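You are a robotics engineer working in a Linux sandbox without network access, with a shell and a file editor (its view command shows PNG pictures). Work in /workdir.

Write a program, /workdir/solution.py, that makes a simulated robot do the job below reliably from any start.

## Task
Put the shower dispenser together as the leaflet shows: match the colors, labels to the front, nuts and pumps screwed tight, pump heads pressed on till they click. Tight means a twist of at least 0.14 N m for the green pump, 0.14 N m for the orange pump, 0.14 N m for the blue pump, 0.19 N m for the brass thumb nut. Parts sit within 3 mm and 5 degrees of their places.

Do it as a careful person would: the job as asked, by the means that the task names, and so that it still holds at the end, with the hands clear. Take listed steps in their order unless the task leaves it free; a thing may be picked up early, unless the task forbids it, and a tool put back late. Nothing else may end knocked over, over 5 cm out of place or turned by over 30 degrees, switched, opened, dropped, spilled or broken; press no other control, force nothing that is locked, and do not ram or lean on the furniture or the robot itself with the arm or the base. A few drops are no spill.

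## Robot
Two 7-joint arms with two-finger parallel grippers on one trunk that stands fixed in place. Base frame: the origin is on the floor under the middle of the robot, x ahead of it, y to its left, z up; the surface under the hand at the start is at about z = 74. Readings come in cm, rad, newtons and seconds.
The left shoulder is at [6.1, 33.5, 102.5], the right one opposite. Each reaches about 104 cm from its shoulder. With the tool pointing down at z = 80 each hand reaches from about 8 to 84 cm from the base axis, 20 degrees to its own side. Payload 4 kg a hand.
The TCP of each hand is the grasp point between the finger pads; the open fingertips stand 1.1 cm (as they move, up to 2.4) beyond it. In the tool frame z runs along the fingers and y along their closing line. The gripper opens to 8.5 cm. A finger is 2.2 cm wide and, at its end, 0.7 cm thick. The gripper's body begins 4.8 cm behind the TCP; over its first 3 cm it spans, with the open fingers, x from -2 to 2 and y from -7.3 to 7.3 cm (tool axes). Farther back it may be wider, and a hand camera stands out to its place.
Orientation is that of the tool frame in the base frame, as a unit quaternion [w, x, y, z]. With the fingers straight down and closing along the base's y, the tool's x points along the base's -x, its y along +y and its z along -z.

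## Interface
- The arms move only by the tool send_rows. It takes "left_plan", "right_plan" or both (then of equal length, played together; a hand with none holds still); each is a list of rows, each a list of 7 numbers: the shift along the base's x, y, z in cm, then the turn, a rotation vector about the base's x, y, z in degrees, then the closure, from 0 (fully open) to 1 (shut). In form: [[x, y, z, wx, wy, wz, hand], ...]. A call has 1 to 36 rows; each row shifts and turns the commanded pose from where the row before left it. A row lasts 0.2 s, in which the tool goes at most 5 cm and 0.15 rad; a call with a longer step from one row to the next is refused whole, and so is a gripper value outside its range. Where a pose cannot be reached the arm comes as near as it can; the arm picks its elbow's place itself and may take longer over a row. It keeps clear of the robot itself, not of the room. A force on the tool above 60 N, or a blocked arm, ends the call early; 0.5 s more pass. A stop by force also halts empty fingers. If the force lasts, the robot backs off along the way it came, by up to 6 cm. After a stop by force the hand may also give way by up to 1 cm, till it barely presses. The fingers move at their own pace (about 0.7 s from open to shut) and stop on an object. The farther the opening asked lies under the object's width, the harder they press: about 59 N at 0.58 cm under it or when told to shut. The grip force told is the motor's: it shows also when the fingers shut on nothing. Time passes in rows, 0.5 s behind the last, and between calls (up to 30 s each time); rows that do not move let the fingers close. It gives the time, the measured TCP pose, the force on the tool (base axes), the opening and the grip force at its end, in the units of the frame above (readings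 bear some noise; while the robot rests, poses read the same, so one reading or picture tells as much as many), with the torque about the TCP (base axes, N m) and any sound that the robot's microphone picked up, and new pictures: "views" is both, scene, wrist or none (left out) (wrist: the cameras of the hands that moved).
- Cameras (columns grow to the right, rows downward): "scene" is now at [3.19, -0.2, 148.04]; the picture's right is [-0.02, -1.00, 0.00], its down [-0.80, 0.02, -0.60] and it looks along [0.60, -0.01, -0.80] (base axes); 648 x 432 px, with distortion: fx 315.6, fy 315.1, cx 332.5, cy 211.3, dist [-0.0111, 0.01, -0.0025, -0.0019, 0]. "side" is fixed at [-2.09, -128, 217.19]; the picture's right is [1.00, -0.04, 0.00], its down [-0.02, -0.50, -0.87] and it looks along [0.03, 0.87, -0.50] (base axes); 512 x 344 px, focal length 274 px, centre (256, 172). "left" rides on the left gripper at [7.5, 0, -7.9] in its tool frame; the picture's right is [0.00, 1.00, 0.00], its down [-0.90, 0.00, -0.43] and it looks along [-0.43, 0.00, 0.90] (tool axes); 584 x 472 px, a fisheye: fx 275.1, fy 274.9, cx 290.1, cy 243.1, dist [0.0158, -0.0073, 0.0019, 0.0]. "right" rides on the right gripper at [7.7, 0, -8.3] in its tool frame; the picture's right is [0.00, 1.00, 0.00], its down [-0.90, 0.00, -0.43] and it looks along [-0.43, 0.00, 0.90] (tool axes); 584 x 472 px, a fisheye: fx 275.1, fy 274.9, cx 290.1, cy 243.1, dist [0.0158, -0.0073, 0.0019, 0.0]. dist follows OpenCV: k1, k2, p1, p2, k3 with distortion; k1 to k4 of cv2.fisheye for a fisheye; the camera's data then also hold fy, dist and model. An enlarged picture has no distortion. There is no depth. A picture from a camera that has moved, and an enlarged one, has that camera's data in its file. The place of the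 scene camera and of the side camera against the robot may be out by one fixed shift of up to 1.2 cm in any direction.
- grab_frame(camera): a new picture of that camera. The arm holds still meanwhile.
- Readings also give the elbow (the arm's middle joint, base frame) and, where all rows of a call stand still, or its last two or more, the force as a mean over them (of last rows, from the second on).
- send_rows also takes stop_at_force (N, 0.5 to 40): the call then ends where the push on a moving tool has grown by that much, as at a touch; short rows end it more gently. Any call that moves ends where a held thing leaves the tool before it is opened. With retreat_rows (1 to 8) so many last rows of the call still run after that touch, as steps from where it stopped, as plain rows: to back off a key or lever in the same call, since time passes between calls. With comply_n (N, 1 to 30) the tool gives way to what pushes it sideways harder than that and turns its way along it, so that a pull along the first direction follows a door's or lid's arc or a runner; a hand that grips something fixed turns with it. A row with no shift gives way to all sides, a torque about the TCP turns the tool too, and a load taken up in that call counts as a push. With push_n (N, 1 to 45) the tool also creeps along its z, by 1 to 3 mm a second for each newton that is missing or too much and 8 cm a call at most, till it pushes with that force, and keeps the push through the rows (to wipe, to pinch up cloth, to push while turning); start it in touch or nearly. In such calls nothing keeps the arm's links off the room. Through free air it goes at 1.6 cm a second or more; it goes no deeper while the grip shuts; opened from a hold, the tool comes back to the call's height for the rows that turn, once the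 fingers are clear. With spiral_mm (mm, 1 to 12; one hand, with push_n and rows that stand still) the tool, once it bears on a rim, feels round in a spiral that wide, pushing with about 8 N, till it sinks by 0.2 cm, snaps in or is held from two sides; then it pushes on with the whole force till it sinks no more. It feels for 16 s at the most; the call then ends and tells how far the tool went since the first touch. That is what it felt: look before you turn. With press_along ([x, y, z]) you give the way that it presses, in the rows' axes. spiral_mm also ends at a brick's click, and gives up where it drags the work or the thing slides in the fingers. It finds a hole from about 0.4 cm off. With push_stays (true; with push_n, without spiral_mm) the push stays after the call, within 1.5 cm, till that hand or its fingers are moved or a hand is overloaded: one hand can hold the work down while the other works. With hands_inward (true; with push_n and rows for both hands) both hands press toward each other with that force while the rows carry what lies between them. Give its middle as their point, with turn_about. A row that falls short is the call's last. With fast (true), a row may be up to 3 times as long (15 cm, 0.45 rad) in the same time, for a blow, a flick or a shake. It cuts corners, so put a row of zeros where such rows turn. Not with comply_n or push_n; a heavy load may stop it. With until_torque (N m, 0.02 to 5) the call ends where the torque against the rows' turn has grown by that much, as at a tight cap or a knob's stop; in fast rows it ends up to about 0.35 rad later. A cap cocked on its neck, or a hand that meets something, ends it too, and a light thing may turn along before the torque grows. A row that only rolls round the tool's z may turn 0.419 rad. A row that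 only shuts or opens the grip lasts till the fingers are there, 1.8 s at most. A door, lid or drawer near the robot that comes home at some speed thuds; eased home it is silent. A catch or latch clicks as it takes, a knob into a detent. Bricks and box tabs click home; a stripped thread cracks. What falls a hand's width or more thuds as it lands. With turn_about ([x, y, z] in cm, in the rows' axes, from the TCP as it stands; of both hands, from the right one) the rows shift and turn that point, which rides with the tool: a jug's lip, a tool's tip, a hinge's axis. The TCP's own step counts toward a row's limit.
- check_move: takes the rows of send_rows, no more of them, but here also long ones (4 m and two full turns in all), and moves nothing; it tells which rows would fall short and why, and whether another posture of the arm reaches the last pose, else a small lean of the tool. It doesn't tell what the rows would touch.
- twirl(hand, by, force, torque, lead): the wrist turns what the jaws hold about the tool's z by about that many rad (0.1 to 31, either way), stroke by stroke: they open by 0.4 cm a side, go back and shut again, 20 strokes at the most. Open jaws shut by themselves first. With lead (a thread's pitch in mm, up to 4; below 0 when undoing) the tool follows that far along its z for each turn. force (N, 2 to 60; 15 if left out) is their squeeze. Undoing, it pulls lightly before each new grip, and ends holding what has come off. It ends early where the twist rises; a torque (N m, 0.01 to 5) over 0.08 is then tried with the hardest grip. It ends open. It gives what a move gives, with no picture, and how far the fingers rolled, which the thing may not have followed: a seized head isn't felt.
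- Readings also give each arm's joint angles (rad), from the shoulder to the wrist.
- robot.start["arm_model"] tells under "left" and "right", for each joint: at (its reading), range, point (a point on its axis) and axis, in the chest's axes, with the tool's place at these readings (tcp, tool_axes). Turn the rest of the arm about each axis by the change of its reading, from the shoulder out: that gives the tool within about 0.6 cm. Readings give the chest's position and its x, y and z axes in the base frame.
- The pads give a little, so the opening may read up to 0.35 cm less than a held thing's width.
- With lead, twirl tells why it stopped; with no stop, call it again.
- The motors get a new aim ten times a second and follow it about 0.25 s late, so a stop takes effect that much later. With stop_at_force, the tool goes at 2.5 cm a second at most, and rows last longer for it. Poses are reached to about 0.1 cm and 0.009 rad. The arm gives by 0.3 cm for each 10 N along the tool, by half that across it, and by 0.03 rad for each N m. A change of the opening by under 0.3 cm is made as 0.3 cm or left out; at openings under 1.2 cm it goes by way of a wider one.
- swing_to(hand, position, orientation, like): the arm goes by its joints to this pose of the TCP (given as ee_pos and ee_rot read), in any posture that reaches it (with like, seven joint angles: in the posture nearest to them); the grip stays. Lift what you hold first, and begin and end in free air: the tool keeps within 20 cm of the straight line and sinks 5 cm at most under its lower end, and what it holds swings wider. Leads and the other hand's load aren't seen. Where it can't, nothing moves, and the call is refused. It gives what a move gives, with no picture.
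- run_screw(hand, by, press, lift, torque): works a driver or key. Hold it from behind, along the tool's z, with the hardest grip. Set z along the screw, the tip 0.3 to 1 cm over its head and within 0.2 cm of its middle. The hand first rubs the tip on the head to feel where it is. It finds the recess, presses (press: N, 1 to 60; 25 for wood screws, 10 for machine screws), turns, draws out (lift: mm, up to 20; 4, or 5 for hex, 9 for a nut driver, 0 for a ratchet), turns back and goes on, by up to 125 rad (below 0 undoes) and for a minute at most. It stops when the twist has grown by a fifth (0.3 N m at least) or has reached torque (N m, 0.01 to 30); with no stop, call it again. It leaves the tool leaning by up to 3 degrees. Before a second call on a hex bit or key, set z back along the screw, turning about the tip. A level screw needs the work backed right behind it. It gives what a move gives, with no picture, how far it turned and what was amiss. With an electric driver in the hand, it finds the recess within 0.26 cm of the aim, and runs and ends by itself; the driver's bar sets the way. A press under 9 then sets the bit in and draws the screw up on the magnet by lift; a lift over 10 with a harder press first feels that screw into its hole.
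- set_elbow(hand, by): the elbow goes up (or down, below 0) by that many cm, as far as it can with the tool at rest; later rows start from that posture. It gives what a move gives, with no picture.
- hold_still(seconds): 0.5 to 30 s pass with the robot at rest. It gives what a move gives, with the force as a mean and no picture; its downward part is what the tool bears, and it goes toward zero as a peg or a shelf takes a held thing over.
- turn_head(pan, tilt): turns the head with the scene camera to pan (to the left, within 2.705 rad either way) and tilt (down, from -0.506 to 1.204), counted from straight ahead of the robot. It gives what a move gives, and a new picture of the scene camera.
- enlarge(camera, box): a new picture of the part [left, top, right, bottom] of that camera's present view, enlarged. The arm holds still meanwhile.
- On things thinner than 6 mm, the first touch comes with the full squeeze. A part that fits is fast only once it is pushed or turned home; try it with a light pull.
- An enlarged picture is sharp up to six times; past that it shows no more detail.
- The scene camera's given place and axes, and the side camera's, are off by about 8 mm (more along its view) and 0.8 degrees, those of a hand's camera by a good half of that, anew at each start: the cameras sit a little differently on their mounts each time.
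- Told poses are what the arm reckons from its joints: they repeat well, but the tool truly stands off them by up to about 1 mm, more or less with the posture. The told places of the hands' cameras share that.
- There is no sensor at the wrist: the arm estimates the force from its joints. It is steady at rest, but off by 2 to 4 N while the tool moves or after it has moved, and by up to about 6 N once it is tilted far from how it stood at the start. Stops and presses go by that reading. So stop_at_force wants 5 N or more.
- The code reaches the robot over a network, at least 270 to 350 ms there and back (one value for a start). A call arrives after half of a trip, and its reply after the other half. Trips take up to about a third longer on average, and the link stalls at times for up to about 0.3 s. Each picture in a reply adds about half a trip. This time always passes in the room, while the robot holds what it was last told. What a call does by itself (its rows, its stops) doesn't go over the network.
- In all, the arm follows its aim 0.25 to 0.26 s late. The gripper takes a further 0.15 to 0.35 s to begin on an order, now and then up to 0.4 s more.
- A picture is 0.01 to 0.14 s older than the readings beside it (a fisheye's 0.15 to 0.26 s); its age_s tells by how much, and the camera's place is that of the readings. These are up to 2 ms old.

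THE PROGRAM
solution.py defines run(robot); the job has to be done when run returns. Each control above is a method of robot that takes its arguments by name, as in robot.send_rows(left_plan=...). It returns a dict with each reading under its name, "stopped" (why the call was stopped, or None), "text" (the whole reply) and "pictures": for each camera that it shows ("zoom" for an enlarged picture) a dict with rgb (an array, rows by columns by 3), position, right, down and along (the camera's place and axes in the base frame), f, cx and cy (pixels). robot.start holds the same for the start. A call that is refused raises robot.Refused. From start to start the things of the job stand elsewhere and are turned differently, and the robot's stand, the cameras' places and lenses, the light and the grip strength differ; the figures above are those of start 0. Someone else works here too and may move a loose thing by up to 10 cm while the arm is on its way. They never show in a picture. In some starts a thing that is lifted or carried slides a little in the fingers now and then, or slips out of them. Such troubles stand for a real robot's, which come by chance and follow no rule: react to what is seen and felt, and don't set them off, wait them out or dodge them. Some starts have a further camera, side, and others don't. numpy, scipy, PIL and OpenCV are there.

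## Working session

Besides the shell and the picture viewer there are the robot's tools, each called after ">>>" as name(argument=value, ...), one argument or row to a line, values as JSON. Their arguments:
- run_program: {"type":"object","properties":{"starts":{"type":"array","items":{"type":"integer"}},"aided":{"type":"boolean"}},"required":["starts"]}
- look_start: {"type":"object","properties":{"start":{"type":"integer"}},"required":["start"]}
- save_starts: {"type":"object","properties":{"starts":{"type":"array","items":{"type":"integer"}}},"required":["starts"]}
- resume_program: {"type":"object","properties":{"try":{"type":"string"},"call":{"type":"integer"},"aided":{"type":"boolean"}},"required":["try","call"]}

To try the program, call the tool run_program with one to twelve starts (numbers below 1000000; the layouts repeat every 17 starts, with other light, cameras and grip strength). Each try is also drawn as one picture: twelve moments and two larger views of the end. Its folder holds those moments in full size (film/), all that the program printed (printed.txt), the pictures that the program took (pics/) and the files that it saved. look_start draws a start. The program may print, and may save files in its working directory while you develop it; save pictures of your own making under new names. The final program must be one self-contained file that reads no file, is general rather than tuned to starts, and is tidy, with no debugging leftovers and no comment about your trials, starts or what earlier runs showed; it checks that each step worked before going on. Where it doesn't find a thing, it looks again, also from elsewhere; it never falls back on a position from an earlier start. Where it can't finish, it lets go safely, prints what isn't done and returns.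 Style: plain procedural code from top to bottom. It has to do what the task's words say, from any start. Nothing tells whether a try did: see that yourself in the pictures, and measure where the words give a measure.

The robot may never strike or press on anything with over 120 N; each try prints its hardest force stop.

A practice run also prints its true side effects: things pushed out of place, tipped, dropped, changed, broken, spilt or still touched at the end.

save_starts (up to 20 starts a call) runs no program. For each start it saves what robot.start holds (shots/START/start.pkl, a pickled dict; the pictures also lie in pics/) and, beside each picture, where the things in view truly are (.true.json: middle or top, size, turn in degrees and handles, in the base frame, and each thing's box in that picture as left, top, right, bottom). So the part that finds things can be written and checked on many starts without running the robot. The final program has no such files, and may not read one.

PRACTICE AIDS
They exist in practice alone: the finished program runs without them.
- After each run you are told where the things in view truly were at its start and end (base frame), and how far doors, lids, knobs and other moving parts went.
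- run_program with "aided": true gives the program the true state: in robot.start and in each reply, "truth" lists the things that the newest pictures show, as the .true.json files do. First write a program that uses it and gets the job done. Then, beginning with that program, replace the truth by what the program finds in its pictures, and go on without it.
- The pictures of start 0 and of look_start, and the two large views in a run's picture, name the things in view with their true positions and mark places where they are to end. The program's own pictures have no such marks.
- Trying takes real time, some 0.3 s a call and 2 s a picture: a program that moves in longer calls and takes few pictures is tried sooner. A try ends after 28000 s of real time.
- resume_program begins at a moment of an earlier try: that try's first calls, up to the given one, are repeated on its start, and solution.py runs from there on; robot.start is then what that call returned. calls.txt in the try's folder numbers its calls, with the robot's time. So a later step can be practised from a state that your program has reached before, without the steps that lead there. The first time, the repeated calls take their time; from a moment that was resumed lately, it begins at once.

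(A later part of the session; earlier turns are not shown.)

View /workdir/pics/a1.png

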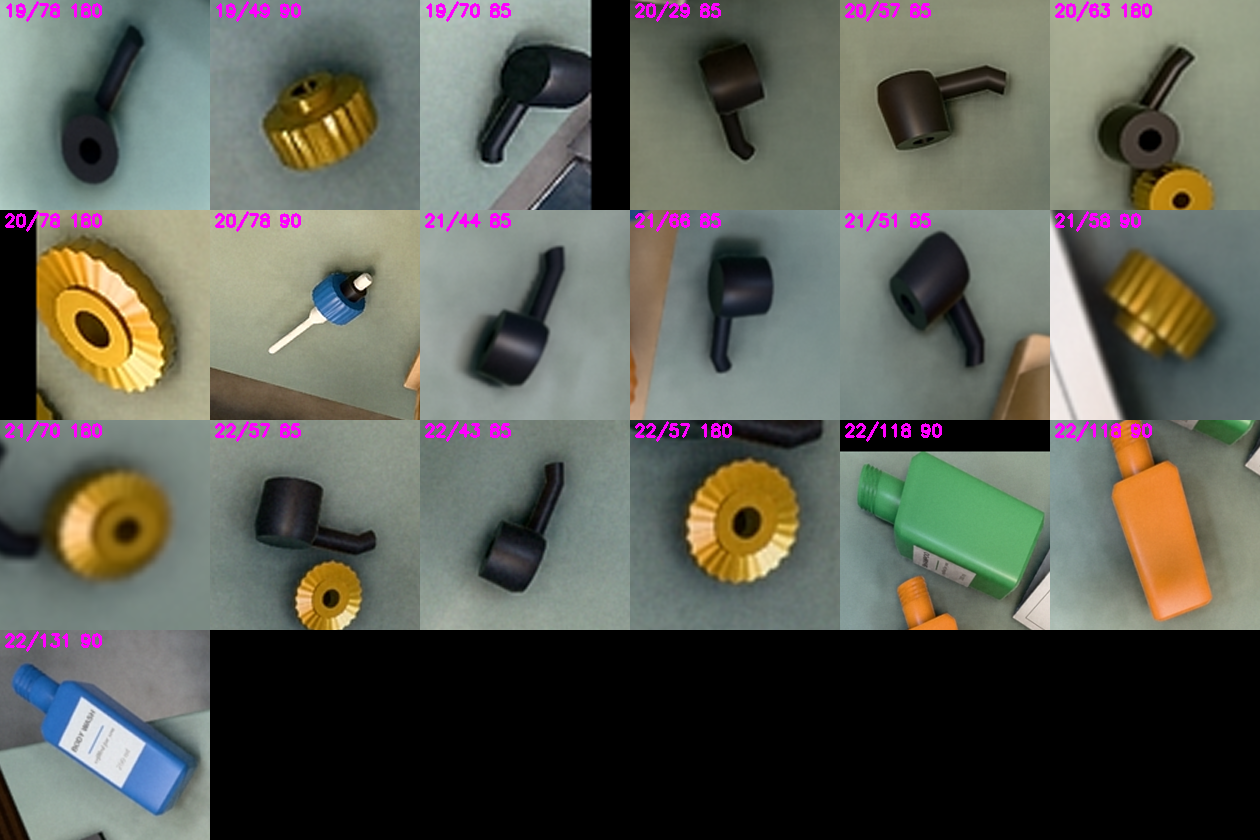

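```bash
cd /workdir; ls; ls src; wc -l src/*; cat build.sh; cat src/10_base.py src/20_motion.py
```

```text
__pycache__
aid.py
ba.py
build.sh
cal.pkl
cal2.pkl
d0_left.npy
d0_right.npy
d1.py
d1_right.npy
d2.py
d3.py
d4.py
d5.py
d6.py
d7.py
d8.py
d9.py
dev.py
fake.py
g.pkl
geo.py
hooks.py
lib0.py
log003.pkl
log004.pkl
m1.py
m2.py
m3.py
m4.py
m5.py
m6.py
m7.py
m8.py
maps.py
mont.py
noscrew.py
o1.txt
o2.txt
pics
runs
sets.pkl
shots
solution.py
src
src_old
start0
survey.pkl
t1.py
t2.py
t3.py
t4.py
t5.py
t6.py
truthmount.pkl
10_base.py
20_motion.py
25_parts.py
30_fit.py
35_camera.py
40_find.py
50_world.py
60_task.py
  171 src/10_base.py
  138 src/20_motion.py
   44 src/25_parts.py
  102 src/30_fit.py
   59 src/35_camera.py
  100 src/40_find.py
  269 src/50_world.py
  294 src/60_task.py
 1177 total
#!/bin/bash
cd /workdir; cat src/[1-6]*.py "$@" > solution.py; python3 -m py_compile solution.py && wc -l solution.py
from functools import cache
from itertools import permutations, product

import cv2
import numpy as np
from scipy.spatial import cKDTree
from scipy.spatial.transform import Rotation

UP = np.array([0.0, 0.0, 1.0])


# ---------------------------------------------------------------- poses (4 x 4 matrices, cm)

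def pose(position=(0, 0, 0), yaw=0.0, turn=None):
    """A pose from a position and either a yaw in degrees or a rotation vector."""
    m = np.eye(4)
    m[:3, :3] = Rotation.from_rotvec(np.radians(yaw) * UP if turn is None else turn).as_matrix()
    m[:3, 3] = position
    return m


def apply(m, points):
    return np.asarray(points, float) @ m[:3, :3].T + m[:3, 3]


def inverse(m):
    return np.linalg.inv(m)


def nudge(m, step):
    """The pose shifted by step[:3] and turned about its own origin by step[3:], in outer axes."""
    out = pose(m[:3, 3] + step[:3], turn=step[3:])
    out[:3, :3] = out[:3, :3] @ m[:3, :3]
    return out


def raised(m, height):
    return pose(height * UP) @ m


def difference(a, b):
    """The step that takes pose b to pose a."""
    return np.r_[a[:3, 3] - b[:3, 3], Rotation.from_matrix(a[:3, :3] @ b[:3, :3].T).as_rotvec()]


def yaw_of(m):
    return np.degrees(np.arctan2(m[1, 0] - m[0, 1], m[0, 0] + m[1, 1]))


def lean_of(m):
    return np.degrees(np.arccos(np.clip(m[2, 2], -1, 1)))


def wrap(degrees, period=360.0):
    return (degrees + period / 2) % period - period / 2


def unit(v):
    return v / np.maximum(np.linalg.norm(v, axis=-1, keepdims=True), 1e-9)


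# ---------------------------------------------------------------- shapes

def prism(z0, z1, hx, hy=None, corner=None, at=(0, 0), frame=None, edges="tbs"):
    """An upright prism on a rounded rectangle; with hx alone, a cylinder.
    edges names those that show: t top, b bottom, s sides, r a rounded top that shows only as an outline."""
    hy, corner = (hx, hx) if hy is None else (hy, corner or 0.0)
    place = (np.eye(4) if frame is None else frame) @ pose((*at, (z0 + z1) / 2))
    return {"place": place, "back": inverse(place), "half": np.array([hx, hy, (z1 - z0) / 2]),
            "corner": corner, "edges": edges}


def outline(part, step):
    """Points and tangents round a prism's cross-section."""
    r = part["corner"]
    a, b = part["half"][:2] - r
    points, tangents = [], []
    for k, (sx, sy) in enumerate([(1, 1), (-1, 1), (-1, -1), (1, -1)]):
        if r > 0:
            n = max(int(np.pi / 2 * r / step), 3 if a + b == 0 else 1)
            angle = (k + (np.arange(n) + 0.5) / n) * np.pi / 2
            points.append(np.c_[sx * a + r * np.cos(angle), sy * b + r * np.sin(angle)])
            tangents.append(np.c_[-np.sin(angle), np.cos(angle)])
        run = np.array([-sy, 0.0] if k % 2 == 0 else [0.0, sx])
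        length = 2 * (a if k % 2 == 0 else b)
        n = int(np.ceil(length / step))
        if n:
            start = np.array([sx * a, sy * b]) + r * np.array([run[1], -run[0]])
            points.append(start + np.outer((np.arange(n) + 0.5) / n * length, run))
            tangents.append(np.tile(run, (n, 1)))
    return np.pad(np.vstack(points), ((0, 0), (0, 1))), np.pad(np.vstack(tangents), ((0, 0), (0, 1)))


def make_shape(solids, holes=(), step=0.3):
    points, tangents, sharp = [], [], []
    for part in [*solids, *holes]:
        rim, run = outline(part, step)
        for letter, sign in (("t", 1), ("r", 1), ("b", -1)):
            if letter in part["edges"]:
                points.append(apply(part["place"], rim + sign * part["half"] * UP))
                tangents.append(run @ part["place"][:3, :3].T)
                sharp += len(rim) * [letter != "r"]
    return {"solids": solids, "holes": holes, "step": step,
            "points": np.vstack(points), "tangents": np.vstack(tangents), "sharp": np.array(sharp)}


def prism_distance(part, points):
    q = np.abs(apply(part["back"], points)) - part["half"] + [part["corner"], part["corner"], 0]
    x, y, z = q[..., 0], q[..., 1], q[..., 2]
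    flat = np.hypot(np.maximum(x, 0), np.maximum(y, 0)) + np.minimum(np.maximum(x, y), 0) - part["corner"]
    return np.hypot(np.maximum(flat, 0), np.maximum(z, 0)) + np.minimum(np.maximum(flat, z), 0)


def distance(shape, points):
    """Signed distance from points (in the shape's frame) to the shape."""
    d = np.min([prism_distance(part, points) for part in shape["solids"]], axis=0)
    for hole in shape["holes"]:
        wider = dict(hole, half=hole["half"] + [0, 0, 0.05])
        d = np.maximum(d, -prism_distance(wider, points))
    return d


def passage(low, high, origins, rays):
    """How far along the rays they enter and leave a box."""
    near, far = (low - origins) / (rays + 1e-9), (high - origins) / (rays + 1e-9)
    return np.maximum(np.minimum(near, far).max(axis=-1), 0), np.maximum(near, far).min(axis=-1)


def hidden(things, points, eye):
    """Which points are hidden from the eye by any of the things, given as (shape, pose)."""
    out = np.zeros(len(points), bool)
    for shape, place in things:
        starts = apply(inverse(place), points)
        rays = apply(inverse(place), eye) - starts
        for part in shape["solids"]:
            enter, leave = passage(-part["half"], part["half"], apply(part["back"], starts), rays @ part["back"][:3, :3].T)
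            hit = ~out & (enter < np.minimum(leave, 1))
            if hit.any():
                shares = np.linspace(enter[hit], np.minimum(leave[hit], 1), 11, axis=1)[:, 1:-1, None]
                out[hit] = distance(shape, starts[hit, None] + shares * rays[hit, None]).min(axis=1) < -0.015
    return out


def visible_edges(shape, eye):
    """Points and tangents of the edges that an eye (in the shape's frame) sees, and which are outlines."""
    points, tangents = [shape["points"]], [shape["tangents"]]
    for part in shape["solids"]:
        if "s" not in part["edges"]:
            continue
        ex, ey, _ = apply(part["back"], eye)
        r = part["corner"]
        centres = (part["half"][:2] - r) * np.array([[1, 1], [-1, 1], [-1, -1], [1, -1]])
        away = centres - [ex, ey]
        span = np.linalg.norm(away, axis=1)
        if span.min() < r + 0.2 or (abs(ex) < part["half"][0] and abs(ey) < part["half"][1]):
            continue
        bearing = np.arctan2(away[:, 1], away[:, 0])
        n = max(int(2 * part["half"][2] / shape["step"]), 2)
        heights = ((np.arange(n) + 0.5) / n * 2 - 1) * part["half"][2]
        for side in (1, -1):
            touch = bearing + side * np.arcsin(r / span)
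            k = np.argmax(side * wrap(touch - np.arctan2(-ey, -ex), 2 * np.pi))
            spot = centres[k] + side * r * np.array([-np.sin(touch[k]), np.cos(touch[k])])
            points.append(apply(part["place"], np.c_[np.tile(spot, (n, 1)), heights]))
            tangents.append(np.tile(part["place"][:3, 2], (n, 1)))
    points, tangents = np.vstack(points), np.vstack(tangents)
    beyond = points[:, None] - unit(eye - points)[:, None] * np.geomspace(0.08, 1.4, 12)[:, None]
    outer = distance(shape, beyond).min(axis=1) > -0.005
    sharp = np.pad(shape["sharp"], (0, len(points) - len(shape["sharp"])), constant_values=True)
    keep = (sharp | outer) & ~hidden([(shape, np.eye(4))], points, eye)
    return points[keep], tangents[keep], outer[keep]


# ---------------------------------------------------------------- the arms

SIDES = {"left": 1, "right": -1}
DOWN = np.diag([-1.0, 1.0, -1.0, 1.0])
OPENING = 8.5
POSTURE = [0, 0.4, 0, 1.4, 0, 1.34, 0]
state = {"robot": None, "readings": {}, "gap": {}, "load": {}, "heard": ""}


class Trouble(Exception):
    """A step did not go as it should."""


def call(control, **arguments):
    try:
        reply = getattr(state["robot"], control)(**arguments)
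    except state["robot"].Refused as refusal:
        raise Trouble(f"{control} was refused: {refusal}") from None
    if "left_ee_pos" in reply:
        state["readings"] = reply
    state["heard"] += str(reply.get("heard", ""))
    return reply


def reading(hand, name):
    return state["readings"][f"{hand}_{name}"]


def tool_pose(position, yaw):
    """The tool pointing straight down; at yaw 0 its camera is on the robot's side."""
    return pose(position, yaw) @ DOWN


def measured(hand):
    w, x, y, z = reading(hand, "ee_rot")
    return pose(reading(hand, "ee_pos"), turn=Rotation.from_quat([x, y, z, w]).as_rotvec())


def fingertip(gap):
    """How far the fingertips stand beyond the TCP at this opening."""
    return np.sqrt(5.75 ** 2 - (gap / 2 - 0.55) ** 2) - 3.3


def gripper_boxes(gap):
    """The gripper as boxes (lowest and highest corner) in the tool frame."""
    half, tip = gap / 2, fingertip(gap)
    side = np.array([[[-1.15, half, tip - 3.8], [1.15, half + 0.75, tip + 0.05]],
                     [[-1.2, half + 0.7, tip - 3.8], [1.2, half + 1.45, tip - 0.9]],
                     [[-2.0, half - 0.2, tip - 6.5], [2.0, half + 3.1, tip - 3.8]],
                     [[-2.0, 1.3, -12.0], [2.0, 7.0, tip - 6.0]]])
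    mirrored = np.sort(side * [1, -1, 1], axis=1)
    return np.vstack([side, mirrored, [[[-1.0, -4.0, -12.0], [1.0, 4.0, -4.7]]]])


@cache
def hand_points(gap):
    """Points on the lower side of the gripper, its camera and the wrist, in the tool frame."""
    boxes = [*gripper_boxes(gap), [[6.4, -1.3, -11], [9.8, 1.3, -7.6]], [[-4.6, -5, -18], [8, 5, -13.5]]]
    faces = [np.meshgrid(*(np.linspace(a, b, int((b - a) / 1.2) + 2) for a, b in zip(low[:2], high[:2])), high[2])
             for low, high in boxes]
    return np.vstack([np.reshape(face, (3, -1)).T for face in faces])


def shoulder(hand):
    return np.add(state["robot"].start["chest position"], state["robot"].start["arm_model"][hand]["point"][1])


def slack(hand, m):
    """How much farther than to this pose the arm could stretch, in cm."""
    model = state["robot"].start["arm_model"][hand]
    upper, fore, palm = np.linalg.norm(np.diff([*model["point"][1:6:2], model["tcp"]], axis=0), axis=1)
    return upper + fore - np.linalg.norm(m[:3, 3] - palm * m[:3, 2] - shoulder(hand))


def leaned(hand, m, depth=2.3):
    """The pose, leaned about a point this far below the TCP as much as the arm needs to reach it."""
    centre = m[:3, 3] - depth * UP
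    axis = unit(np.cross(m[:3, 3] - shoulder(hand), UP))
    for angle in np.radians(np.arange(0, 45, 0.5)):
        out = pose(centre, turn=angle * axis) @ pose(-centre) @ m
        if slack(hand, out) >= 1.0:
            break
    return out


def wrist_turn(hand, target):
    """The turn about the vertical to the target that leaves the wrist joint nearest its middle,
    and the joint's angle after it (degrees)."""
    model = state["robot"].start["arm_model"][hand]
    sense = -np.sign(np.dot(model["axis"][6], np.subtract(model["tcp"], model["point"][6])))
    here = measured(hand)
    bearings = [np.degrees(np.arctan2(*(m[:3, 3] - shoulder(hand))[1::-1])) for m in (here, target)]
    wound = sense * np.degrees(reading(hand, "joint angles")[6]) - wrap(bearings[1] - bearings[0])
    after = wrap(wound + yaw_of(target @ DOWN) - yaw_of(here @ DOWN))
    return after - wound, after


def line(a, b, step, spin=None):
    """The poses, one for each row, from a straight to b; spin is the turn about the vertical on the way."""
    spin = wrap(yaw_of(b @ DOWN) - yaw_of(a @ DOWN)) if spin is None else spin
    lean = difference(b, pose(yaw=spin) @ a)[3:]
    shift = b[:3, 3] - a[:3, 3]
    count = int(max(np.linalg.norm(shift) / step, np.hypot(np.radians(spin), np.linalg.norm(lean)) / 0.13)) + 1
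    return [nudge(nudge(a, np.r_[shift * t, np.radians(spin * t) * UP]),
                  np.r_[0, 0, 0, pose(yaw=spin * (t - 1))[:3, :3] @ lean * t])
            for t in np.arange(1, count + 1) / count]


def send(hand, steps, **options):
    """Plays steps (cm, rad) at the hand's present opening, and checks that it keeps its load."""
    closure = float(np.clip(1 - state["gap"][hand] / OPENING, 0, 1))
    rows = [[*map(float, step[:3]), *map(float, np.degrees(step[3:])), closure] for step in steps]
    for first in range(0, len(rows), 36):
        reply = call("send_rows", **{f"{hand}_plan": rows[first:first + 36]}, **options)
        if reply["stopped"]:
            break
    if hand in state["load"] and reading(hand, "finger_gap") < state["load"][hand]["width"] - 0.6:
        raise Trouble(f"the {state['load'].pop(hand)['name']} slipped out of the {hand} hand")
    if reply["stopped"] and "stop_at_force" not in options:
        raise Trouble(reply["stopped"])
    return reply


def move(hand, targets, step=4.5, still=0, **options):
    """Moves through the targets in straight lines. Tells whether a touch ended the move."""
    poses = [measured(hand)]
    for target in targets:
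        poses += line(poses[-1], target, step)
    steps = [difference(after, before) for before, after in zip(poses, poses[1:])]
    return bool(send(hand, steps + still * [np.zeros(6)], **options)["stopped"])


def set_gap(hand, gap):
    state["gap"][hand] = gap
    send(hand, [np.zeros(6)])
    return reading(hand, "finger_gap")
```

```bash
cd /workdir; cat src/25_parts.py src/30_fit.py src/35_camera.py
```

```text
# ---------------------------------------------------------------- the parts (origin at the foot, front toward -y)

TABLE = 74.0
COLOURS = ("green", "orange", "blue")
POCKETS = (-6.2, 0.0, 6.2)
STUDS = (-11.2, 11.2)
FLOOR, RIM, POST, STUD = 0.8, 2.8, 11.2, 13.2
BOTTLE_HEIGHT, BAR_HEIGHT, STAND_HEIGHT, STEM = 13.2, 0.9, 10.0, 4.1
ALONG_Y = pose(turn=(np.pi / 2, 0, 0))

SHAPES = {
    "holder": make_shape(
        [prism(0, RIM, 12.77, 3.57)]
        + [prism(RIM, POST, 0.78, at=(x, 0), edges="ts") for x in STUDS]
        + [prism(POST, STUD, 0.29, at=(x, 0), edges="ts") for x in STUDS],
        [prism(FLOOR, RIM, 2.52, 2.52, at=(x, 0), edges="t") for x in POCKETS], step=0.4),
    "bottle": make_shape(
        [prism(0.22, 9.35, 2.4, 2.4, 0.7, edges="rbs"), prism(9.35, 10, 2.01, 2.01, 0.6, edges="t"),
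         prism(10, 12, 1.18, edges="s"), prism(12, BOTTLE_HEIGHT, 1.11, edges="ts")],
        [prism(10, BOTTLE_HEIGHT, 0.89, edges="t")]),
    "bar": make_shape(
        [prism(0, BAR_HEIGHT, 12.8, 2.2)],
        [prism(0, BAR_HEIGHT, 1.355, at=(x, 0)) for x in POCKETS]
        + [prism(0, BAR_HEIGHT, 0.33, at=(x, 0), edges="t") for x in STUDS]),
    "nut": make_shape(
        [prism(0, 0.38, 0.68, edges="b"), prism(0.38, 1.48, 1.245, edges="rbs"), prism(1.48, 1.53, 1.207, edges="t")],
        [prism(0, 1.53, 0.33)], step=0.15),
    "pump": make_shape(
        [prism(0.1, 1.78, 1.593, edges="rbs"), prism(1.78, 2.05, 1.428, edges="t"), prism(2.05, 3.0, 0.79),
         prism(3.0, 3.96, 0.397, edges="rbs"), prism(3.96, 4.15, 0.298, edges="t"),
         prism(-1.55, 0.1, 0.55, edges="s"), prism(-7.65, -1.55, 0.256, edges="bs")], step=0.2),
    "head": make_shape(
        [prism(0.14, 1.72, 1.122, edges="rbs"), prism(1.72, 1.86, 1.045, edges="t"),
         prism(0.9, 2.65, 0.343, at=(0, 1.484), frame=ALONG_Y, edges="s"),
         prism(0, 1.1, 0.343, frame=pose((0, -2.6, 1.484), turn=(np.radians(109), 0, 0)), edges="ts")], step=0.15),
    "stand": make_shape(
        [prism(0, 0.9, 8.5, 3.5), prism(9.2, STAND_HEIGHT, 8.5, 2.0)]
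        + [prism(0.9, 9.2, 0.45, 2.0, at=(x, 0), edges="s") for x in (-8.05, 8.05)], step=0.5),
    "leaflet": make_shape(
        [prism(0, 29.7, 21, 0.2, frame=pose((0, -9.4, 0), turn=(np.radians(-27), 0, 0))),
         prism(0, 27, 21, 0.2, frame=pose((0, 9.4, 0), turn=(np.radians(11), 0, 0)), edges="")], step=1.0),
}


# ---------------------------------------------------------------- pictures and edge fitting

def project(view, points):
    q = apply(inverse(view["camera"]), points)
    return q[..., :2] / np.maximum(q[..., 2:], 0.5) * view["f"] + view["centre"]


def back_project(view, pixels, height):
    """Where the rays through these pixels meet the level plane at this height."""
    pixels = np.asarray(pixels, float)
    rays = np.concatenate([(pixels - view["centre"]) / view["f"], np.ones(pixels.shape[:-1] + (1,))], -1)
    rays = rays @ view["camera"][:3, :3].T
    eye = view["camera"][:3, 3]
    return eye + rays * (height - eye[2]) / np.minimum(rays[..., 2:], -1e-3)


def sample(image, pixels):
    flat = np.asarray(pixels, np.float32).reshape(-1, 2)
    grid = np.pad(flat, ((0, -len(flat) % 256 + 256), (0, 0))).reshape(-1, 256, 2)
    out = cv2.remap(image, grid, None, cv2.INTER_LINEAR, borderMode=cv2.BORDER_REPLICATE)
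    return out.reshape(-1, *image.shape[2:])[:len(flat)].reshape(np.shape(pixels)[:-1] + image.shape[2:])


def in_sight(view, points):
    """Which points lie in the picture and are not behind the gripper."""
    pixels = project(view, points)
    size = np.array(view["rgb"].shape[1::-1])
    depth = (points - view["camera"][:3, 3]) @ view["camera"][:3, 2]
    column, row = np.moveaxis(np.clip(pixels, 0, size - 1).astype(int) // 4, -1, 0)
    return np.all((pixels >= 4) & (pixels <= size - 5), axis=-1) & (depth > 1) & (depth < view["free"][row, column])


def edges_in_view(view, shape, place, others):
    """The shape's edge points (in its own frame) and tangents that should show in the view."""
    eye = view["camera"][:3, 3]
    points, tangents, outer = visible_edges(shape, apply(inverse(place), eye))
    pixels = project(view, apply(place, points))
    keep = in_sight(view, apply(place, points))
    if outer.any():
        gap = cKDTree(pixels[outer]).query(pixels)[0]
        spacing = shape["step"] * view["f"] / np.linalg.norm(eye - place[:3, 3])
        keep &= outer | (gap > np.hypot(3.0, spacing / 2))
    keep[keep] = ~hidden(others, apply(place, points[keep]), eye)
    return points[keep], tangents[keep]


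def match_edges(view, points, tangents, reach):
    """Searches across each edge point, up to reach pixels away, for the edge in the picture.
    Gives its offset, its strength, and how a shift of the point changes the offset."""
    pixels = project(view, points)
    run = unit(project(view, points + 0.02 * tangents) - pixels)
    across = np.c_[run[:, 1], -run[:, 0]]
    offsets = np.arange(-np.ceil(reach) - 1.5, np.ceil(reach) + 1.75, 0.5)
    line = pixels[:, None] + across[:, None] * offsets[:, None]
    profile = np.mean([sample(view["smooth"], line + s * run[:, None]) for s in (-1.5, 0, 1.5)], axis=0)
    slope = np.linalg.norm(profile[:, 2:] - profile[:, :-2], axis=2)
    before, middle, after = slope[:, :-2], slope[:, 1:-1], slope[:, 2:]
    offsets = offsets[2:-2]
    merit = np.sqrt(middle) * (middle >= before) * (middle > after) * np.exp(-0.5 * (offsets / reach) ** 2)
    at = np.arange(len(points)), merit.argmax(axis=1)
    bend = np.minimum(before[at] - 2 * middle[at] + after[at], -1e-6)
    offset = offsets[at[1]] + np.clip(0.25 * (before[at] - after[at]) / bend, -0.25, 0.25)
    shift = np.stack([np.sum((project(view, points + 0.01 * axis) - pixels) * across, axis=1) / 0.01
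                      for axis in np.eye(3)], axis=1)
    return offset, middle[at] * (merit[at] > 0), shift


def fit(shape, start, views, spread, reach, others=(), axes=None):
    """Moves a shape from its start pose onto the edges in the views.
    spread: how far each of the six freedoms may be off (cm, degrees), along axes if given.
    reach: how far to search, in cm. Gives the pose and the share of edge points that it explains."""
    basis = np.kron(np.eye(2), np.eye(3) if axes is None else axes[:3, :3])
    prior = basis @ np.diag(1 / np.maximum(np.r_[spread[:3], np.radians(spread[3:])], 1e-5) ** 2) @ basis.T
    place, share = start, 0.0
    for stage, part in enumerate((1.0, 0.7, 0.5, 0.35, 0.2, 0.1, 0.0, 0.0)):
        if stage % 3 == 0:
            seen = [edges_in_view(view, shape, place, others) for view in views]
        rows, misses, strengths, scales = [], [], [], []
        for view, (points, tangents) in zip(views, seen):
            if len(points) < 4:
                continue
            points = apply(place, points)
            per_cm = view["f"] / np.median(np.linalg.norm(points - view["camera"][:3, 3], axis=1))
            span = max(part * reach * per_cm, 2.5)
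            offset, strength, shift = match_edges(view, points, tangents @ place[:3, :3].T, span)
            rows.append(np.c_[shift, np.cross(points - place[:3, 3], shift)])
            misses.append(offset)
            strengths.append(strength)
            scales.append(np.full(len(offset), span / 4))
        if not rows:
            return start, 0.0
        rows, miss, strength, scale = np.vstack(rows), *map(np.concatenate, (misses, strengths, scales))
        step = np.zeros(6)
        for soften in (3.0, 2.0, 1.0, 1.0):
            weight = strength ** 2 / (strength ** 2 + 36) / (1 + ((miss - rows @ step) / (soften * scale)) ** 2)
            weighted = rows.T * weight / (3 * scale) ** 2
            step = np.linalg.solve(weighted @ rows + prior, weighted @ miss + prior @ difference(start, place))
        place = nudge(place, step)
        share = np.sum((strength > 2.5) & (np.abs(miss - rows @ step) < 1.3)) / max(len(miss), 20)
    return place, share


# ---------------------------------------------------------------- the hand cameras

MOUNT = pose((7.69, 0, -8.31), turn=(0, np.radians(-25.5), 0)) @ pose(yaw=90)
WIDE, NEAR, HELD, FINGERS = [130, 30, 450, 350], [150, 110, 430, 390], [170, 130, 410, 370], [120, 250, 460, 460]
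FINGER_OUTLINE = np.array([
    [[1.004, -4.994, 0.864], [1.032, -4.325, 0.818]], [[0.644, -4.258, 1.035], [-0.682, -4.256, 1.025]],
    [[-1.043, -4.255, 0.607], [-1.050, -4.255, -2.591]], [[1.129, -4.911, -0.133], [1.134, -4.892, 0.460]],
    [[0.912, -1.512, -4.834], [0.907, -0.789, -4.832]], [[0.917, -0.718, -4.859], [0.915, -0.065, -5.034]],
    [[-1.025, -4.418, -2.993], [-1.252, -3.247, -4.331]]])
mounts = {}


def make_view(picture, tool, mount, gap):
    """A picture with its camera's pose and, for every fourth pixel, the depth at which the gripper blocks it."""
    rgb = picture["rgb"]
    centre = np.array([picture["cx"], picture["cy"]])
    pixels = np.stack(np.meshgrid(np.arange(2, rgb.shape[1] + 2, 4), np.arange(2, rgb.shape[0] + 2, 4)), -1)
    rays = np.dstack([(pixels - centre) / picture["f"], np.ones(pixels.shape[:2])]) @ mount[:3, :3].T
    free = np.full(pixels.shape[:2], 1e3, np.float32)
    for box in gripper_boxes(gap):
        enter, leave = passage(*box, mount[:3, 3], rays)
        free = np.where(enter < leave, np.minimum(free, enter), free)
    return {"rgb": rgb, "smooth": cv2.GaussianBlur(rgb.astype(np.float32), (0, 0), 0.7), "f": picture["f"],
            "centre": centre, "camera": tool @ mount, "free": cv2.erode(free, np.ones((3, 3)))}


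def look(hand, box):
    picture = call("enlarge", camera=hand, box=box)["pictures"]["zoom"]
    return make_view(picture, measured(hand), mounts.get(hand, MOUNT), reading(hand, "finger_gap"))


def find_mount(view):
    """The camera's true pose in the tool frame, from the outline of the wide open gripper in its picture,
    and the share of that outline which fits."""
    ends = np.vstack([FINGER_OUTLINE, FINGER_OUTLINE[:, ::-1] * [1, -1, 1]])
    runs = np.repeat(ends[:, 1] - ends[:, 0], 8, axis=0)
    points = np.repeat(ends[:, 0], 8, axis=0) + runs * np.tile((np.arange(8) + 0.5) / 8, len(ends))[:, None]
    tangents = unit(runs)
    view = dict(view, camera=MOUNT)
    run = unit(project(view, points + 0.02 * tangents) - project(view, points))
    outward = 4 * np.c_[run[:, 1], -run[:, 0]]
    shifts = np.mgrid[-1:1.01:0.08, -1:1.01:0.08, -2.2:2.21:0.12].reshape(3, -1).T @ MOUNT[:3, :3].T
    pixels = project(view, points - shifts[:, None])
    light = cv2.GaussianBlur(np.minimum(view["rgb"].max(axis=2), 110).astype(np.float32), (0, 0), 2.5)
    contrast = (sample(light, pixels + outward) - sample(light, pixels - outward)).mean(axis=1)
    mount = nudge(MOUNT, np.r_[shifts[contrast.argmax()], 0, 0, 0])
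    for reach, tilt in ((5, 0.001), (4, 0.002), (3, 0.004), (2.5, 0.008), (2.5, 0.012), (2.5, 0.012)):
        prior = np.diag([0, 0, 0, 1, 9, 1]) / tilt ** 2
        miss, strength, shift = match_edges(dict(view, camera=mount), points, tangents, reach)
        rows = -np.c_[shift, np.cross(points - mount[:3, 3], shift)]
        step = np.zeros(6)
        for _ in range(5):
            weighted = rows.T * (strength > 6) / (1 + ((miss - rows @ step) / (reach / 5)) ** 2)
            step = np.linalg.solve(weighted @ rows + prior + 1e-3 * np.eye(6),
                                   weighted @ miss + prior @ difference(MOUNT, mount))
        mount = nudge(mount, step)
    return mount, np.mean((strength > 6) & (np.abs(miss) < 0.8))
```

```bash
cd /workdir; cat src/40_find.py src/50_world.py
```

```text
# ---------------------------------------------------------------- finding things

CELL = 0.3
SKYLINE = TABLE + 15
TABLE_TOP = np.array([[30.0, -56.0], [92.0, 56.0]])
HUES = {"green": (125, 35), "orange": (25, 12), "blue": (212, 25), "brass": (43, 11), "wood": (31, 9)}
TINTS = {"holder": "white", "leaflet": "white", "stand": "wood", "bar": "dark", "head": "dark", "nut": "brass"}
YAWS = {"holder": (0, 180), "leaflet": (-150, -30), "stand": (0, 180), "bar": (0, 180), "head": (0, 360),
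        "bottle": (0, 90), "nut": (0, 1), "pump": (0, 1)}


def ramp(x, low, high):
    return np.clip((x - low) / (high - low), 0, 1)


def likeness(view, tint):
    """For each pixel, how much its colour is like the tint, from 0 to 1."""
    if tint in view:
        return view[tint]
    soft = cv2.GaussianBlur(view["smooth"], (0, 0), 1.0)
    hue, saturation, value = cv2.split(cv2.cvtColor(soft, cv2.COLOR_RGB2HSV))
    table = np.dstack([*np.mgrid[36:70, -42:42], np.full((34, 84), TABLE)])
    shown = sample(soft, project(view, table))[in_sight(view, table)]
    ratio = np.log((soft + 8) / (np.median(shown if len(shown) > 20 else soft.reshape(-1, 3), axis=0) + 8))
    light = ratio.mean(axis=2)
    grey = np.maximum(ramp(np.abs(1.5 * (ratio[..., 1] - light)), 0.03, 0.06), ramp(-light, 1.0, 1.4))
    grey *= 1 - ramp(saturation, 0.28, 0.45) * ramp(value, 30, 60)
    if tint == "dark":
        like = grey * ramp(-light, 0.05, 0.3)
    elif tint == "white":
        like = grey * ramp(light, -0.3, 0.0)
    else:
        middle, width = HUES[tint]
        like = ramp(np.abs(hue - middle), 1.3 * width, 0.7 * width) * ramp(saturation, 0.22, 0.4) * ramp(value, 12, 30)
        if tint == "brass":
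            like = np.maximum(like, 0.7 * grey * ramp(light, 0.05, 0.2))
    view[tint] = like.astype(np.float32)
    return view[tint]


def level_maps(views, tint, grid, height):
    """The views laid onto a level plane and averaged: edge directions (as doubled angles) and likeness."""
    points = np.dstack([grid, np.full(grid.shape[:2], height)])
    total, count = np.zeros((3, *grid.shape[:2]), np.float32), np.full(grid.shape[:2], 0.3, np.float32)
    for view in views:
        pixels = project(view, points)
        shown = cv2.erode(in_sight(view, points).astype(np.uint8), np.ones((3, 3)))
        flat = cv2.GaussianBlur(sample(view["smooth"], pixels), (0, 0), 0.6)
        gx, gy = (cv2.Sobel(flat, cv2.CV_32F, *order, scale=1 / 8) for order in ((0, 1), (1, 0)))
        power = np.sum(gx ** 2 + gy ** 2, axis=2) + 40
        total += shown * np.stack([np.sum(gx ** 2 - gy ** 2, axis=2) / power, np.sum(2 * gx * gy, axis=2) / power,
                                   sample(likeness(view, tint), pixels)])
        count += shown
    return total / count


def pattern(shape, rest):
    """What a shape resting in this pose shows to the level maps: points, and their weights on edge
    directions (a complex number) and on likeness."""
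    rng = np.random.default_rng(0)
    points, tangents, _ = visible_edges(shape, apply(inverse(rest), (0, 0, 500)))
    points, tangents = apply(rest, points), tangents @ rest[:3, :3].T
    level = rng.permutation(np.flatnonzero((np.abs(tangents[:, 2]) < 0.3) & (points[:, 2] < SKYLINE)))[:70]
    low, high = apply(rest, shape["points"]).min(axis=0), apply(rest, shape["points"]).max(axis=0)
    cloud = rng.uniform(low - [2, 2, 0], high + [2, 2, 0], (8000, 3))
    bulk = cloud[distance(shape, apply(inverse(rest), cloud)) < 0, 2]
    cloud[:, 2] = rng.choice(np.quantile(bulk[bulk < SKYLINE], (0.2, 0.5, 0.8), method="nearest"), len(cloud))
    within = cloud[distance(shape, apply(inverse(rest), cloud)) < -0.1][:40]
    apart = np.min([distance(shape, apply(inverse(rest), cloud * [1, 1, 0] + z * UP))
                    for z in np.linspace(low[2], high[2], 12)], axis=0)
    around = cloud[(apart > 0.9) & (apart < 1.8)][:40]
    edge = -(tangents[level, 0] + 1j * tangents[level, 1]) ** 2 / len(level)
    return (np.vstack([points[level], within, around]), np.r_[edge, np.zeros(len(within) + len(around))],
            np.r_[np.zeros(len(level)), np.full(len(within), 1 / len(within)), np.full(len(around), -0.7 / len(around))])


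def search(shape, rest, yaws, tint, views, region, count):
    """The most likely poses, with their scores, of a shape resting somewhere in a region of the table."""
    points, edge, like = pattern(shape, rest)
    radius = np.linalg.norm(points[edge != 0, :2], axis=1).max()
    pad = int(np.linalg.norm(points[:, :2], axis=1).max() / CELL) + 2
    nx, ny = np.ceil((region[1] - region[0]) / CELL).astype(int)
    grid = region[0] + CELL * np.dstack(np.mgrid[-pad:nx + pad, -pad:ny + pad])
    heights = np.round(points[:, 2] * 2.5) / 2.5
    maps = {z: level_maps(views, tint, grid, z) for z in set(heights)}
    best, best_yaw = np.full((nx, ny), -9.0, np.float32), np.zeros((nx, ny))
    for yaw in np.arange(*yaws, np.clip(np.degrees(1.4 * CELL / radius), 2, 10)):
        cells = np.round(apply(pose(yaw=yaw), points)[:, :2] / CELL).astype(int) + pad
        turned = edge * np.exp(2j * np.radians(yaw))
        score = np.zeros((nx, ny), np.float32)
        for (i, j), z, weights in zip(cells, heights, np.c_[turned.real, turned.imag, like].astype(np.float32)):
            for channel in np.flatnonzero(weights):
                score += weights[channel] * maps[z][channel, i:i + nx, j:j + ny]
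        best_yaw[score > best] = yaw
        best = np.maximum(best, score)
    peaks = np.argwhere(best == cv2.dilate(best, np.ones((15, 15))))
    peaks = peaks[np.argsort(-best[tuple(peaks.T)])[:count]]
    return [(best[i, j], pose((*(region[0] + CELL * np.array([i, j])), 0), best_yaw[i, j]) @ rest) for i, j in peaks]


# ---------------------------------------------------------------- what stands where, and ways past it

things = {}
built = []
views = []
pockets = {}


def kind(name):
    return name.split()[-1]


def scenery(*left_out):
    return [(SHAPES[kind(name)], place) for name, place in things.items() if name not in left_out]


def extent(name, place):
    """The lowest and highest corner of the box round a thing in this pose."""
    points = apply(place, SHAPES[kind(name)]["points"])
    return points.min(axis=0), points.max(axis=0)


def clearances(tools, gap, others):
    """How near the hand comes to each of the other things in these tool poses."""
    points = np.vstack([apply(tool, hand_points(gap)) for tool in tools])
    return np.array([distance(shape, apply(inverse(place), points)).min() for shape, place in others])


def hang(hand):
    """How far the fingers or their load reach below the TCP."""
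    load, here = state["load"].get(hand), measured(hand)
    return max(here[2, 3] - extent(load["name"], here @ load["inside"])[0][2], 2.4) if load else 2.4


def column(hand, m, start, end):
    """Tool poses straight above m from one height to another, each leaned as the arm needs."""
    depth = hang(hand)
    heights = np.linspace(start, end, int(abs(end - start) / 4) + 2)
    return [leaned(hand, raised(m, height), depth) for height in heights]


def travel(hand, target, height=0.0):
    """Goes up, across above everything, and feels its way down to this height above the target."""
    for other in SIDES:
        if other != hand:
            park(other)
    fly(hand, target, height)


def fly(hand, target, height=0.0):
    here, load = measured(hand), state["load"].get(hand, {}).get("name")
    tops = [extent(name, place)[1][2] for name, place in things.items() if name not in ("leaflet", load)]
    floor = max(tops, default=TABLE + 28) + 2.0 + hang(hand)
    for level in floor + np.arange(0, 15, 3):
        rise = column(hand, here, 0, max(level - here[2, 3], 0))
        drop = column(hand, target, max(level - target[2, 3], height), height)
        across = line(rise[-1], drop[0], 4.4, wrist_turn(hand, drop[0])[0])
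        if np.all(clearances(across, OPENING, scenery(load)) > 1.5):
            break
    move(hand, rise[1:] + across, still=2)
    if level - target[2, 3] > height and move(hand, drop, still=1, stop_at_force=10):
        raise Trouble(f"the {hand} hand met something on its way down")
    miss = difference(drop[-1], measured(hand))
    if np.linalg.norm(miss[:3]) > 2.0 or np.linalg.norm(miss[3:]) > 0.2:
        raise Trouble(f"the {hand} hand cannot get to its place")


def park(hand):
    """Takes the hand out of the way, into an easy posture with every joint far from its ends."""
    spot, here = tool_pose((52, 36 * SIDES[hand], TABLE + 34), 180), measured(hand)
    if np.linalg.norm(difference(spot, here)) > 0.5:
        move(hand, column(hand, here, 0, max(spot[2, 3] - here[2, 3], 0)))
        try:
            call("swing_to", hand=hand, position=spot[:3, 3].tolist(), orientation=[0, 1, 0, 0], like=POSTURE)
        except Trouble:
            fly(hand, spot)


def strain(hand, tool, gap, others):
    """How awkward a tool pose is: too far, too near the other arm or other things, or with the wrist wound up."""
    crowding = np.interp(clearances([tool], gap, others), (-3, 0, 0.4, 2), (100, 20, 3, 0)).sum()
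    return (20 * max(1.2 - slack(hand, tool), 0) + max(-15 - SIDES[hand] * tool[1, 3], 0)
            + crowding + (wrist_turn(hand, tool)[1] / 130) ** 4)


# ---------------------------------------------------------------- the survey

STATIONS = ((59, 24, 25), (62, 12, 170), (60, 34, -100))


def stations(hand, attempt):
    side, shift = SIDES[hand], (0, -1, 1)[attempt % 3]
    return [tool_pose((x - 6 * abs(shift), side * (y + 7 * shift), TABLE + 34), side * (yaw + 25 * shift))
            for x, y, yaw in STATIONS]


def calibrate(hand):
    """Finds how the hand's camera sits, against whichever background shows the fingers best."""
    found = []
    state["gap"][hand] = OPENING
    for station in stations(hand, 0) + stations(hand, 1):
        travel(hand, station)
        found.append(find_mount(look(hand, FINGERS)))
        if found[-1][1] > 0.85 - 0.07 * len(found):
            break
    mounts[hand] = max(found, key=lambda mount: mount[1])[0]


def standing(name, shift, turn=6.0):
    """The spread of a fit for a thing that stands level."""
    return shift, shift, 0.03, 0.05, 0.05, 0.01 if kind(name) in ("nut", "pump") else turn


def taken(name, place):
    """Whether a thing in this pose would lie inside another one."""
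    middle = apply(place @ SHAPES[kind(name)]["solids"][0]["place"], np.zeros((1, 3)))
    return any(prism_distance(part, apply(inverse(other), middle)) < 0.3
               for shape, other in scenery(name) for part in shape["solids"])


def rests(name):
    """The poses in which a thing may rest, each with the region in which to look for it."""
    if kind(name) != "pump":
        return [(pose(TABLE * UP), TABLE_TOP)]
    region = np.array(extent("stand", things["stand"]))[:, :2] if "stand" in things else TABLE_TOP
    return [(pose((TABLE + STAND_HEIGHT) * UP), region)]


def find(name):
    """Searches the survey's views for a thing."""
    shape, tint = SHAPES[kind(name)], TINTS.get(kind(name), name.split()[0])
    reach = {"leaflet": 2.0, "stand": 1.0}.get(name, 0.5)
    best = 1.3
    for rest, region in rests(name):
        starts = search(shape, rest, YAWS[kind(name)], tint, views, region, 8)
        for score, start in [s for s in starts if not taken(name, s[1])][:3]:
            place, share = fit(shape, start, views, standing(name, reach), reach, scenery(name))
            if score + share > best:
                best, things[name] = score + share, place


def survey(names, needed):
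    """Looks over the table with both hands and finds the named things; while one of those needed
    is missing, it looks again from other places."""
    for attempt in range(3):
        views.clear()
        for hand in SIDES:
            state["gap"][hand] = OPENING
            if hand not in mounts:
                calibrate(hand)
            for station in stations(hand, attempt):
                travel(hand, station)
                views.append(look(hand, WIDE))
        for name in [name for name in names if name in things]:
            start = things.pop(name)
            place, share = fit(SHAPES[kind(name)], start, views, standing(name, 0.3), 0.3, scenery())
            if share > 0.65:
                things[name] = place
        for name in names:
            if name not in things:
                find(name)
        for view in views:
            view["things"] = dict(things)
        missing = [name for name in needed if name not in things]
        if not missing:
            return
    raise Trouble("could not find the " + ", the ".join(missing))


# ---------------------------------------------------------------- labels and tags

def patch(x, y, z, half_width, half_height):
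    return np.array([[x + half_width * u, y, z + half_height * v] for u, v in product((-1, -0.5, 0, 0.5, 1), repeat=2)])


LABEL = [patch(0, -2.4, 5.7, 1.2, 1.3), patch(0, -2.4, 9.15, 1.2, 0.25)]
TAGS = [patch(x, -3.57, 1.6, 1.2, 0.2) for x in POCKETS] + [patch(3.1, -3.57, 1.6, 0.6, 0.2)]
HUE_AXES = unit(np.array([[-1.0, 2, -1], [1, 0, -1], [-1, 0, 1]]))


def facing(eye, place, patches):
    """How squarely an eye sees patches on the front of a thing, from 0 to 1."""
    return min(-unit(apply(inverse(place), eye) - points.mean(axis=0))[1] for points in patches)


def patch_colours(name, place, patches, least):
    """The patches' colours (as logarithms) in the view that faces them best, or None if none shows them."""
    for view in sorted(views, key=lambda v: -facing(v["camera"][:3, 3], place, patches)):
        eye = view["camera"][:3, 3]
        if facing(eye, place, patches) < least:
            break
        others = [(SHAPES[kind(other)], then) for other, then in view["things"].items() if other != name]
        spots = [apply(place, points) for points in patches]
        clear = [in_sight(view, points) & ~hidden(others, points, eye) for points in spots]
        if np.linalg.norm(view["things"][name][:3, 3] - place[:3, 3]) < 1 and np.mean(clear, axis=1).min() > 0.7:
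            return np.log([np.median(sample(view["smooth"], project(view, points[shown])), axis=0) + 8
                           for points, shown in zip(spots, clear)])
    return None


def look_at_front(name, places, patches, tried):
    """Takes a picture of the front of a thing, for the one of its possible poses that is easiest to see."""
    options = []
    for place, hand, turn, span in product(places, SIDES, (0, 25, -25, 50, -50), (16, 12, 9)):
        spots = apply(place, np.vstack(patches))
        yaw = yaw_of(place) + 90 + turn
        tool = tool_pose((*spots.mean(axis=0)[:2], TABLE + 23), yaw) @ pose((span - MOUNT[0, 3], 0, 0))
        eye = (tool @ MOUNT)[:3, 3]
        if slack(hand, tool) > -3 and all(np.linalg.norm(eye - other) > 4 for other in tried):
            tool = leaned(hand, tool)
            eye = (tool @ MOUNT)[:3, 3]
            cost = strain(hand, tool, OPENING, scenery()) + 30 * hidden(scenery(name), spots, eye).mean()
            options.append((cost - 20 * min(facing(eye, place, patches), 0.45), hand, tool))
    if not options:
        raise Trouble(f"cannot get a look at the front of the {name}")
    _, hand, tool = min(options, key=lambda option: option[0])
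    state["gap"][hand] = OPENING
    travel(hand, tool)
    views.append(dict(look(hand, WIDE), things=dict(things)))
    tried.append(views[-1]["camera"][:3, 3])


def has_label(name, place):
    """Whether the bottle's front in this pose bears the label; None if no view shows it."""
    colours = patch_colours(name, place, LABEL, 0.18)
    return None if colours is None else colours[0].min() - colours[1].min() > np.log(1.7)


def read_label(name):
    """Turns the bottle's pose so that its front is the side with the label."""
    tried = []
    for _ in range(6):
        sides = [things[name] @ pose(yaw=yaw) for yaw in (0, 90, 180, 270)]
        answers = [has_label(name, side) for side in sides]
        labelled = [side for side, answer in zip(sides, answers) if answer]
        unseen = [side for side, answer in zip(sides, answers) if answer is None]
        if labelled or len(unseen) == 1:
            things[name] = (labelled or unseen)[0]
            return
        look_at_front(name, unseen or sides, LABEL, tried)
    raise Trouble(f"found no label on the {name}")


def check_label(name):
    tried = []
    while has_label(name, things[name]) is None and len(tried) < 4:
        look_at_front(name, [things[name]], LABEL, tried)
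    if not has_label(name, things[name]):
        raise Trouble(f"the label of the {name} is not at the front")


def read_tags():
    """Turns the holder's pose so that its front is the side with the tags, and reads each pocket's colour."""
    tried = []
    for _ in range(6):
        sides = [things["holder"] @ pose(yaw=yaw) for yaw in (0, 180)]
        answers = [patch_colours("holder", side, TAGS, 0.26) for side in sides]
        for side, colours in zip(sides, answers):
            if colours is not None:
                match = (colours[:3] - colours[3]) @ HUE_AXES.T
                order = max(permutations(range(3)), key=lambda p: match[range(3), p].sum())
                if match[range(3), order].min() > 0.08:
                    things["holder"] = side
                    pockets.update({COLOURS[colour]: x for colour, x in zip(order, POCKETS)})
                    return
        look_at_front("holder", [s for s, colours in zip(sides, answers) if colours is None] or sides, TAGS, tried)
    raise Trouble("found no colour tags on the holder")
```

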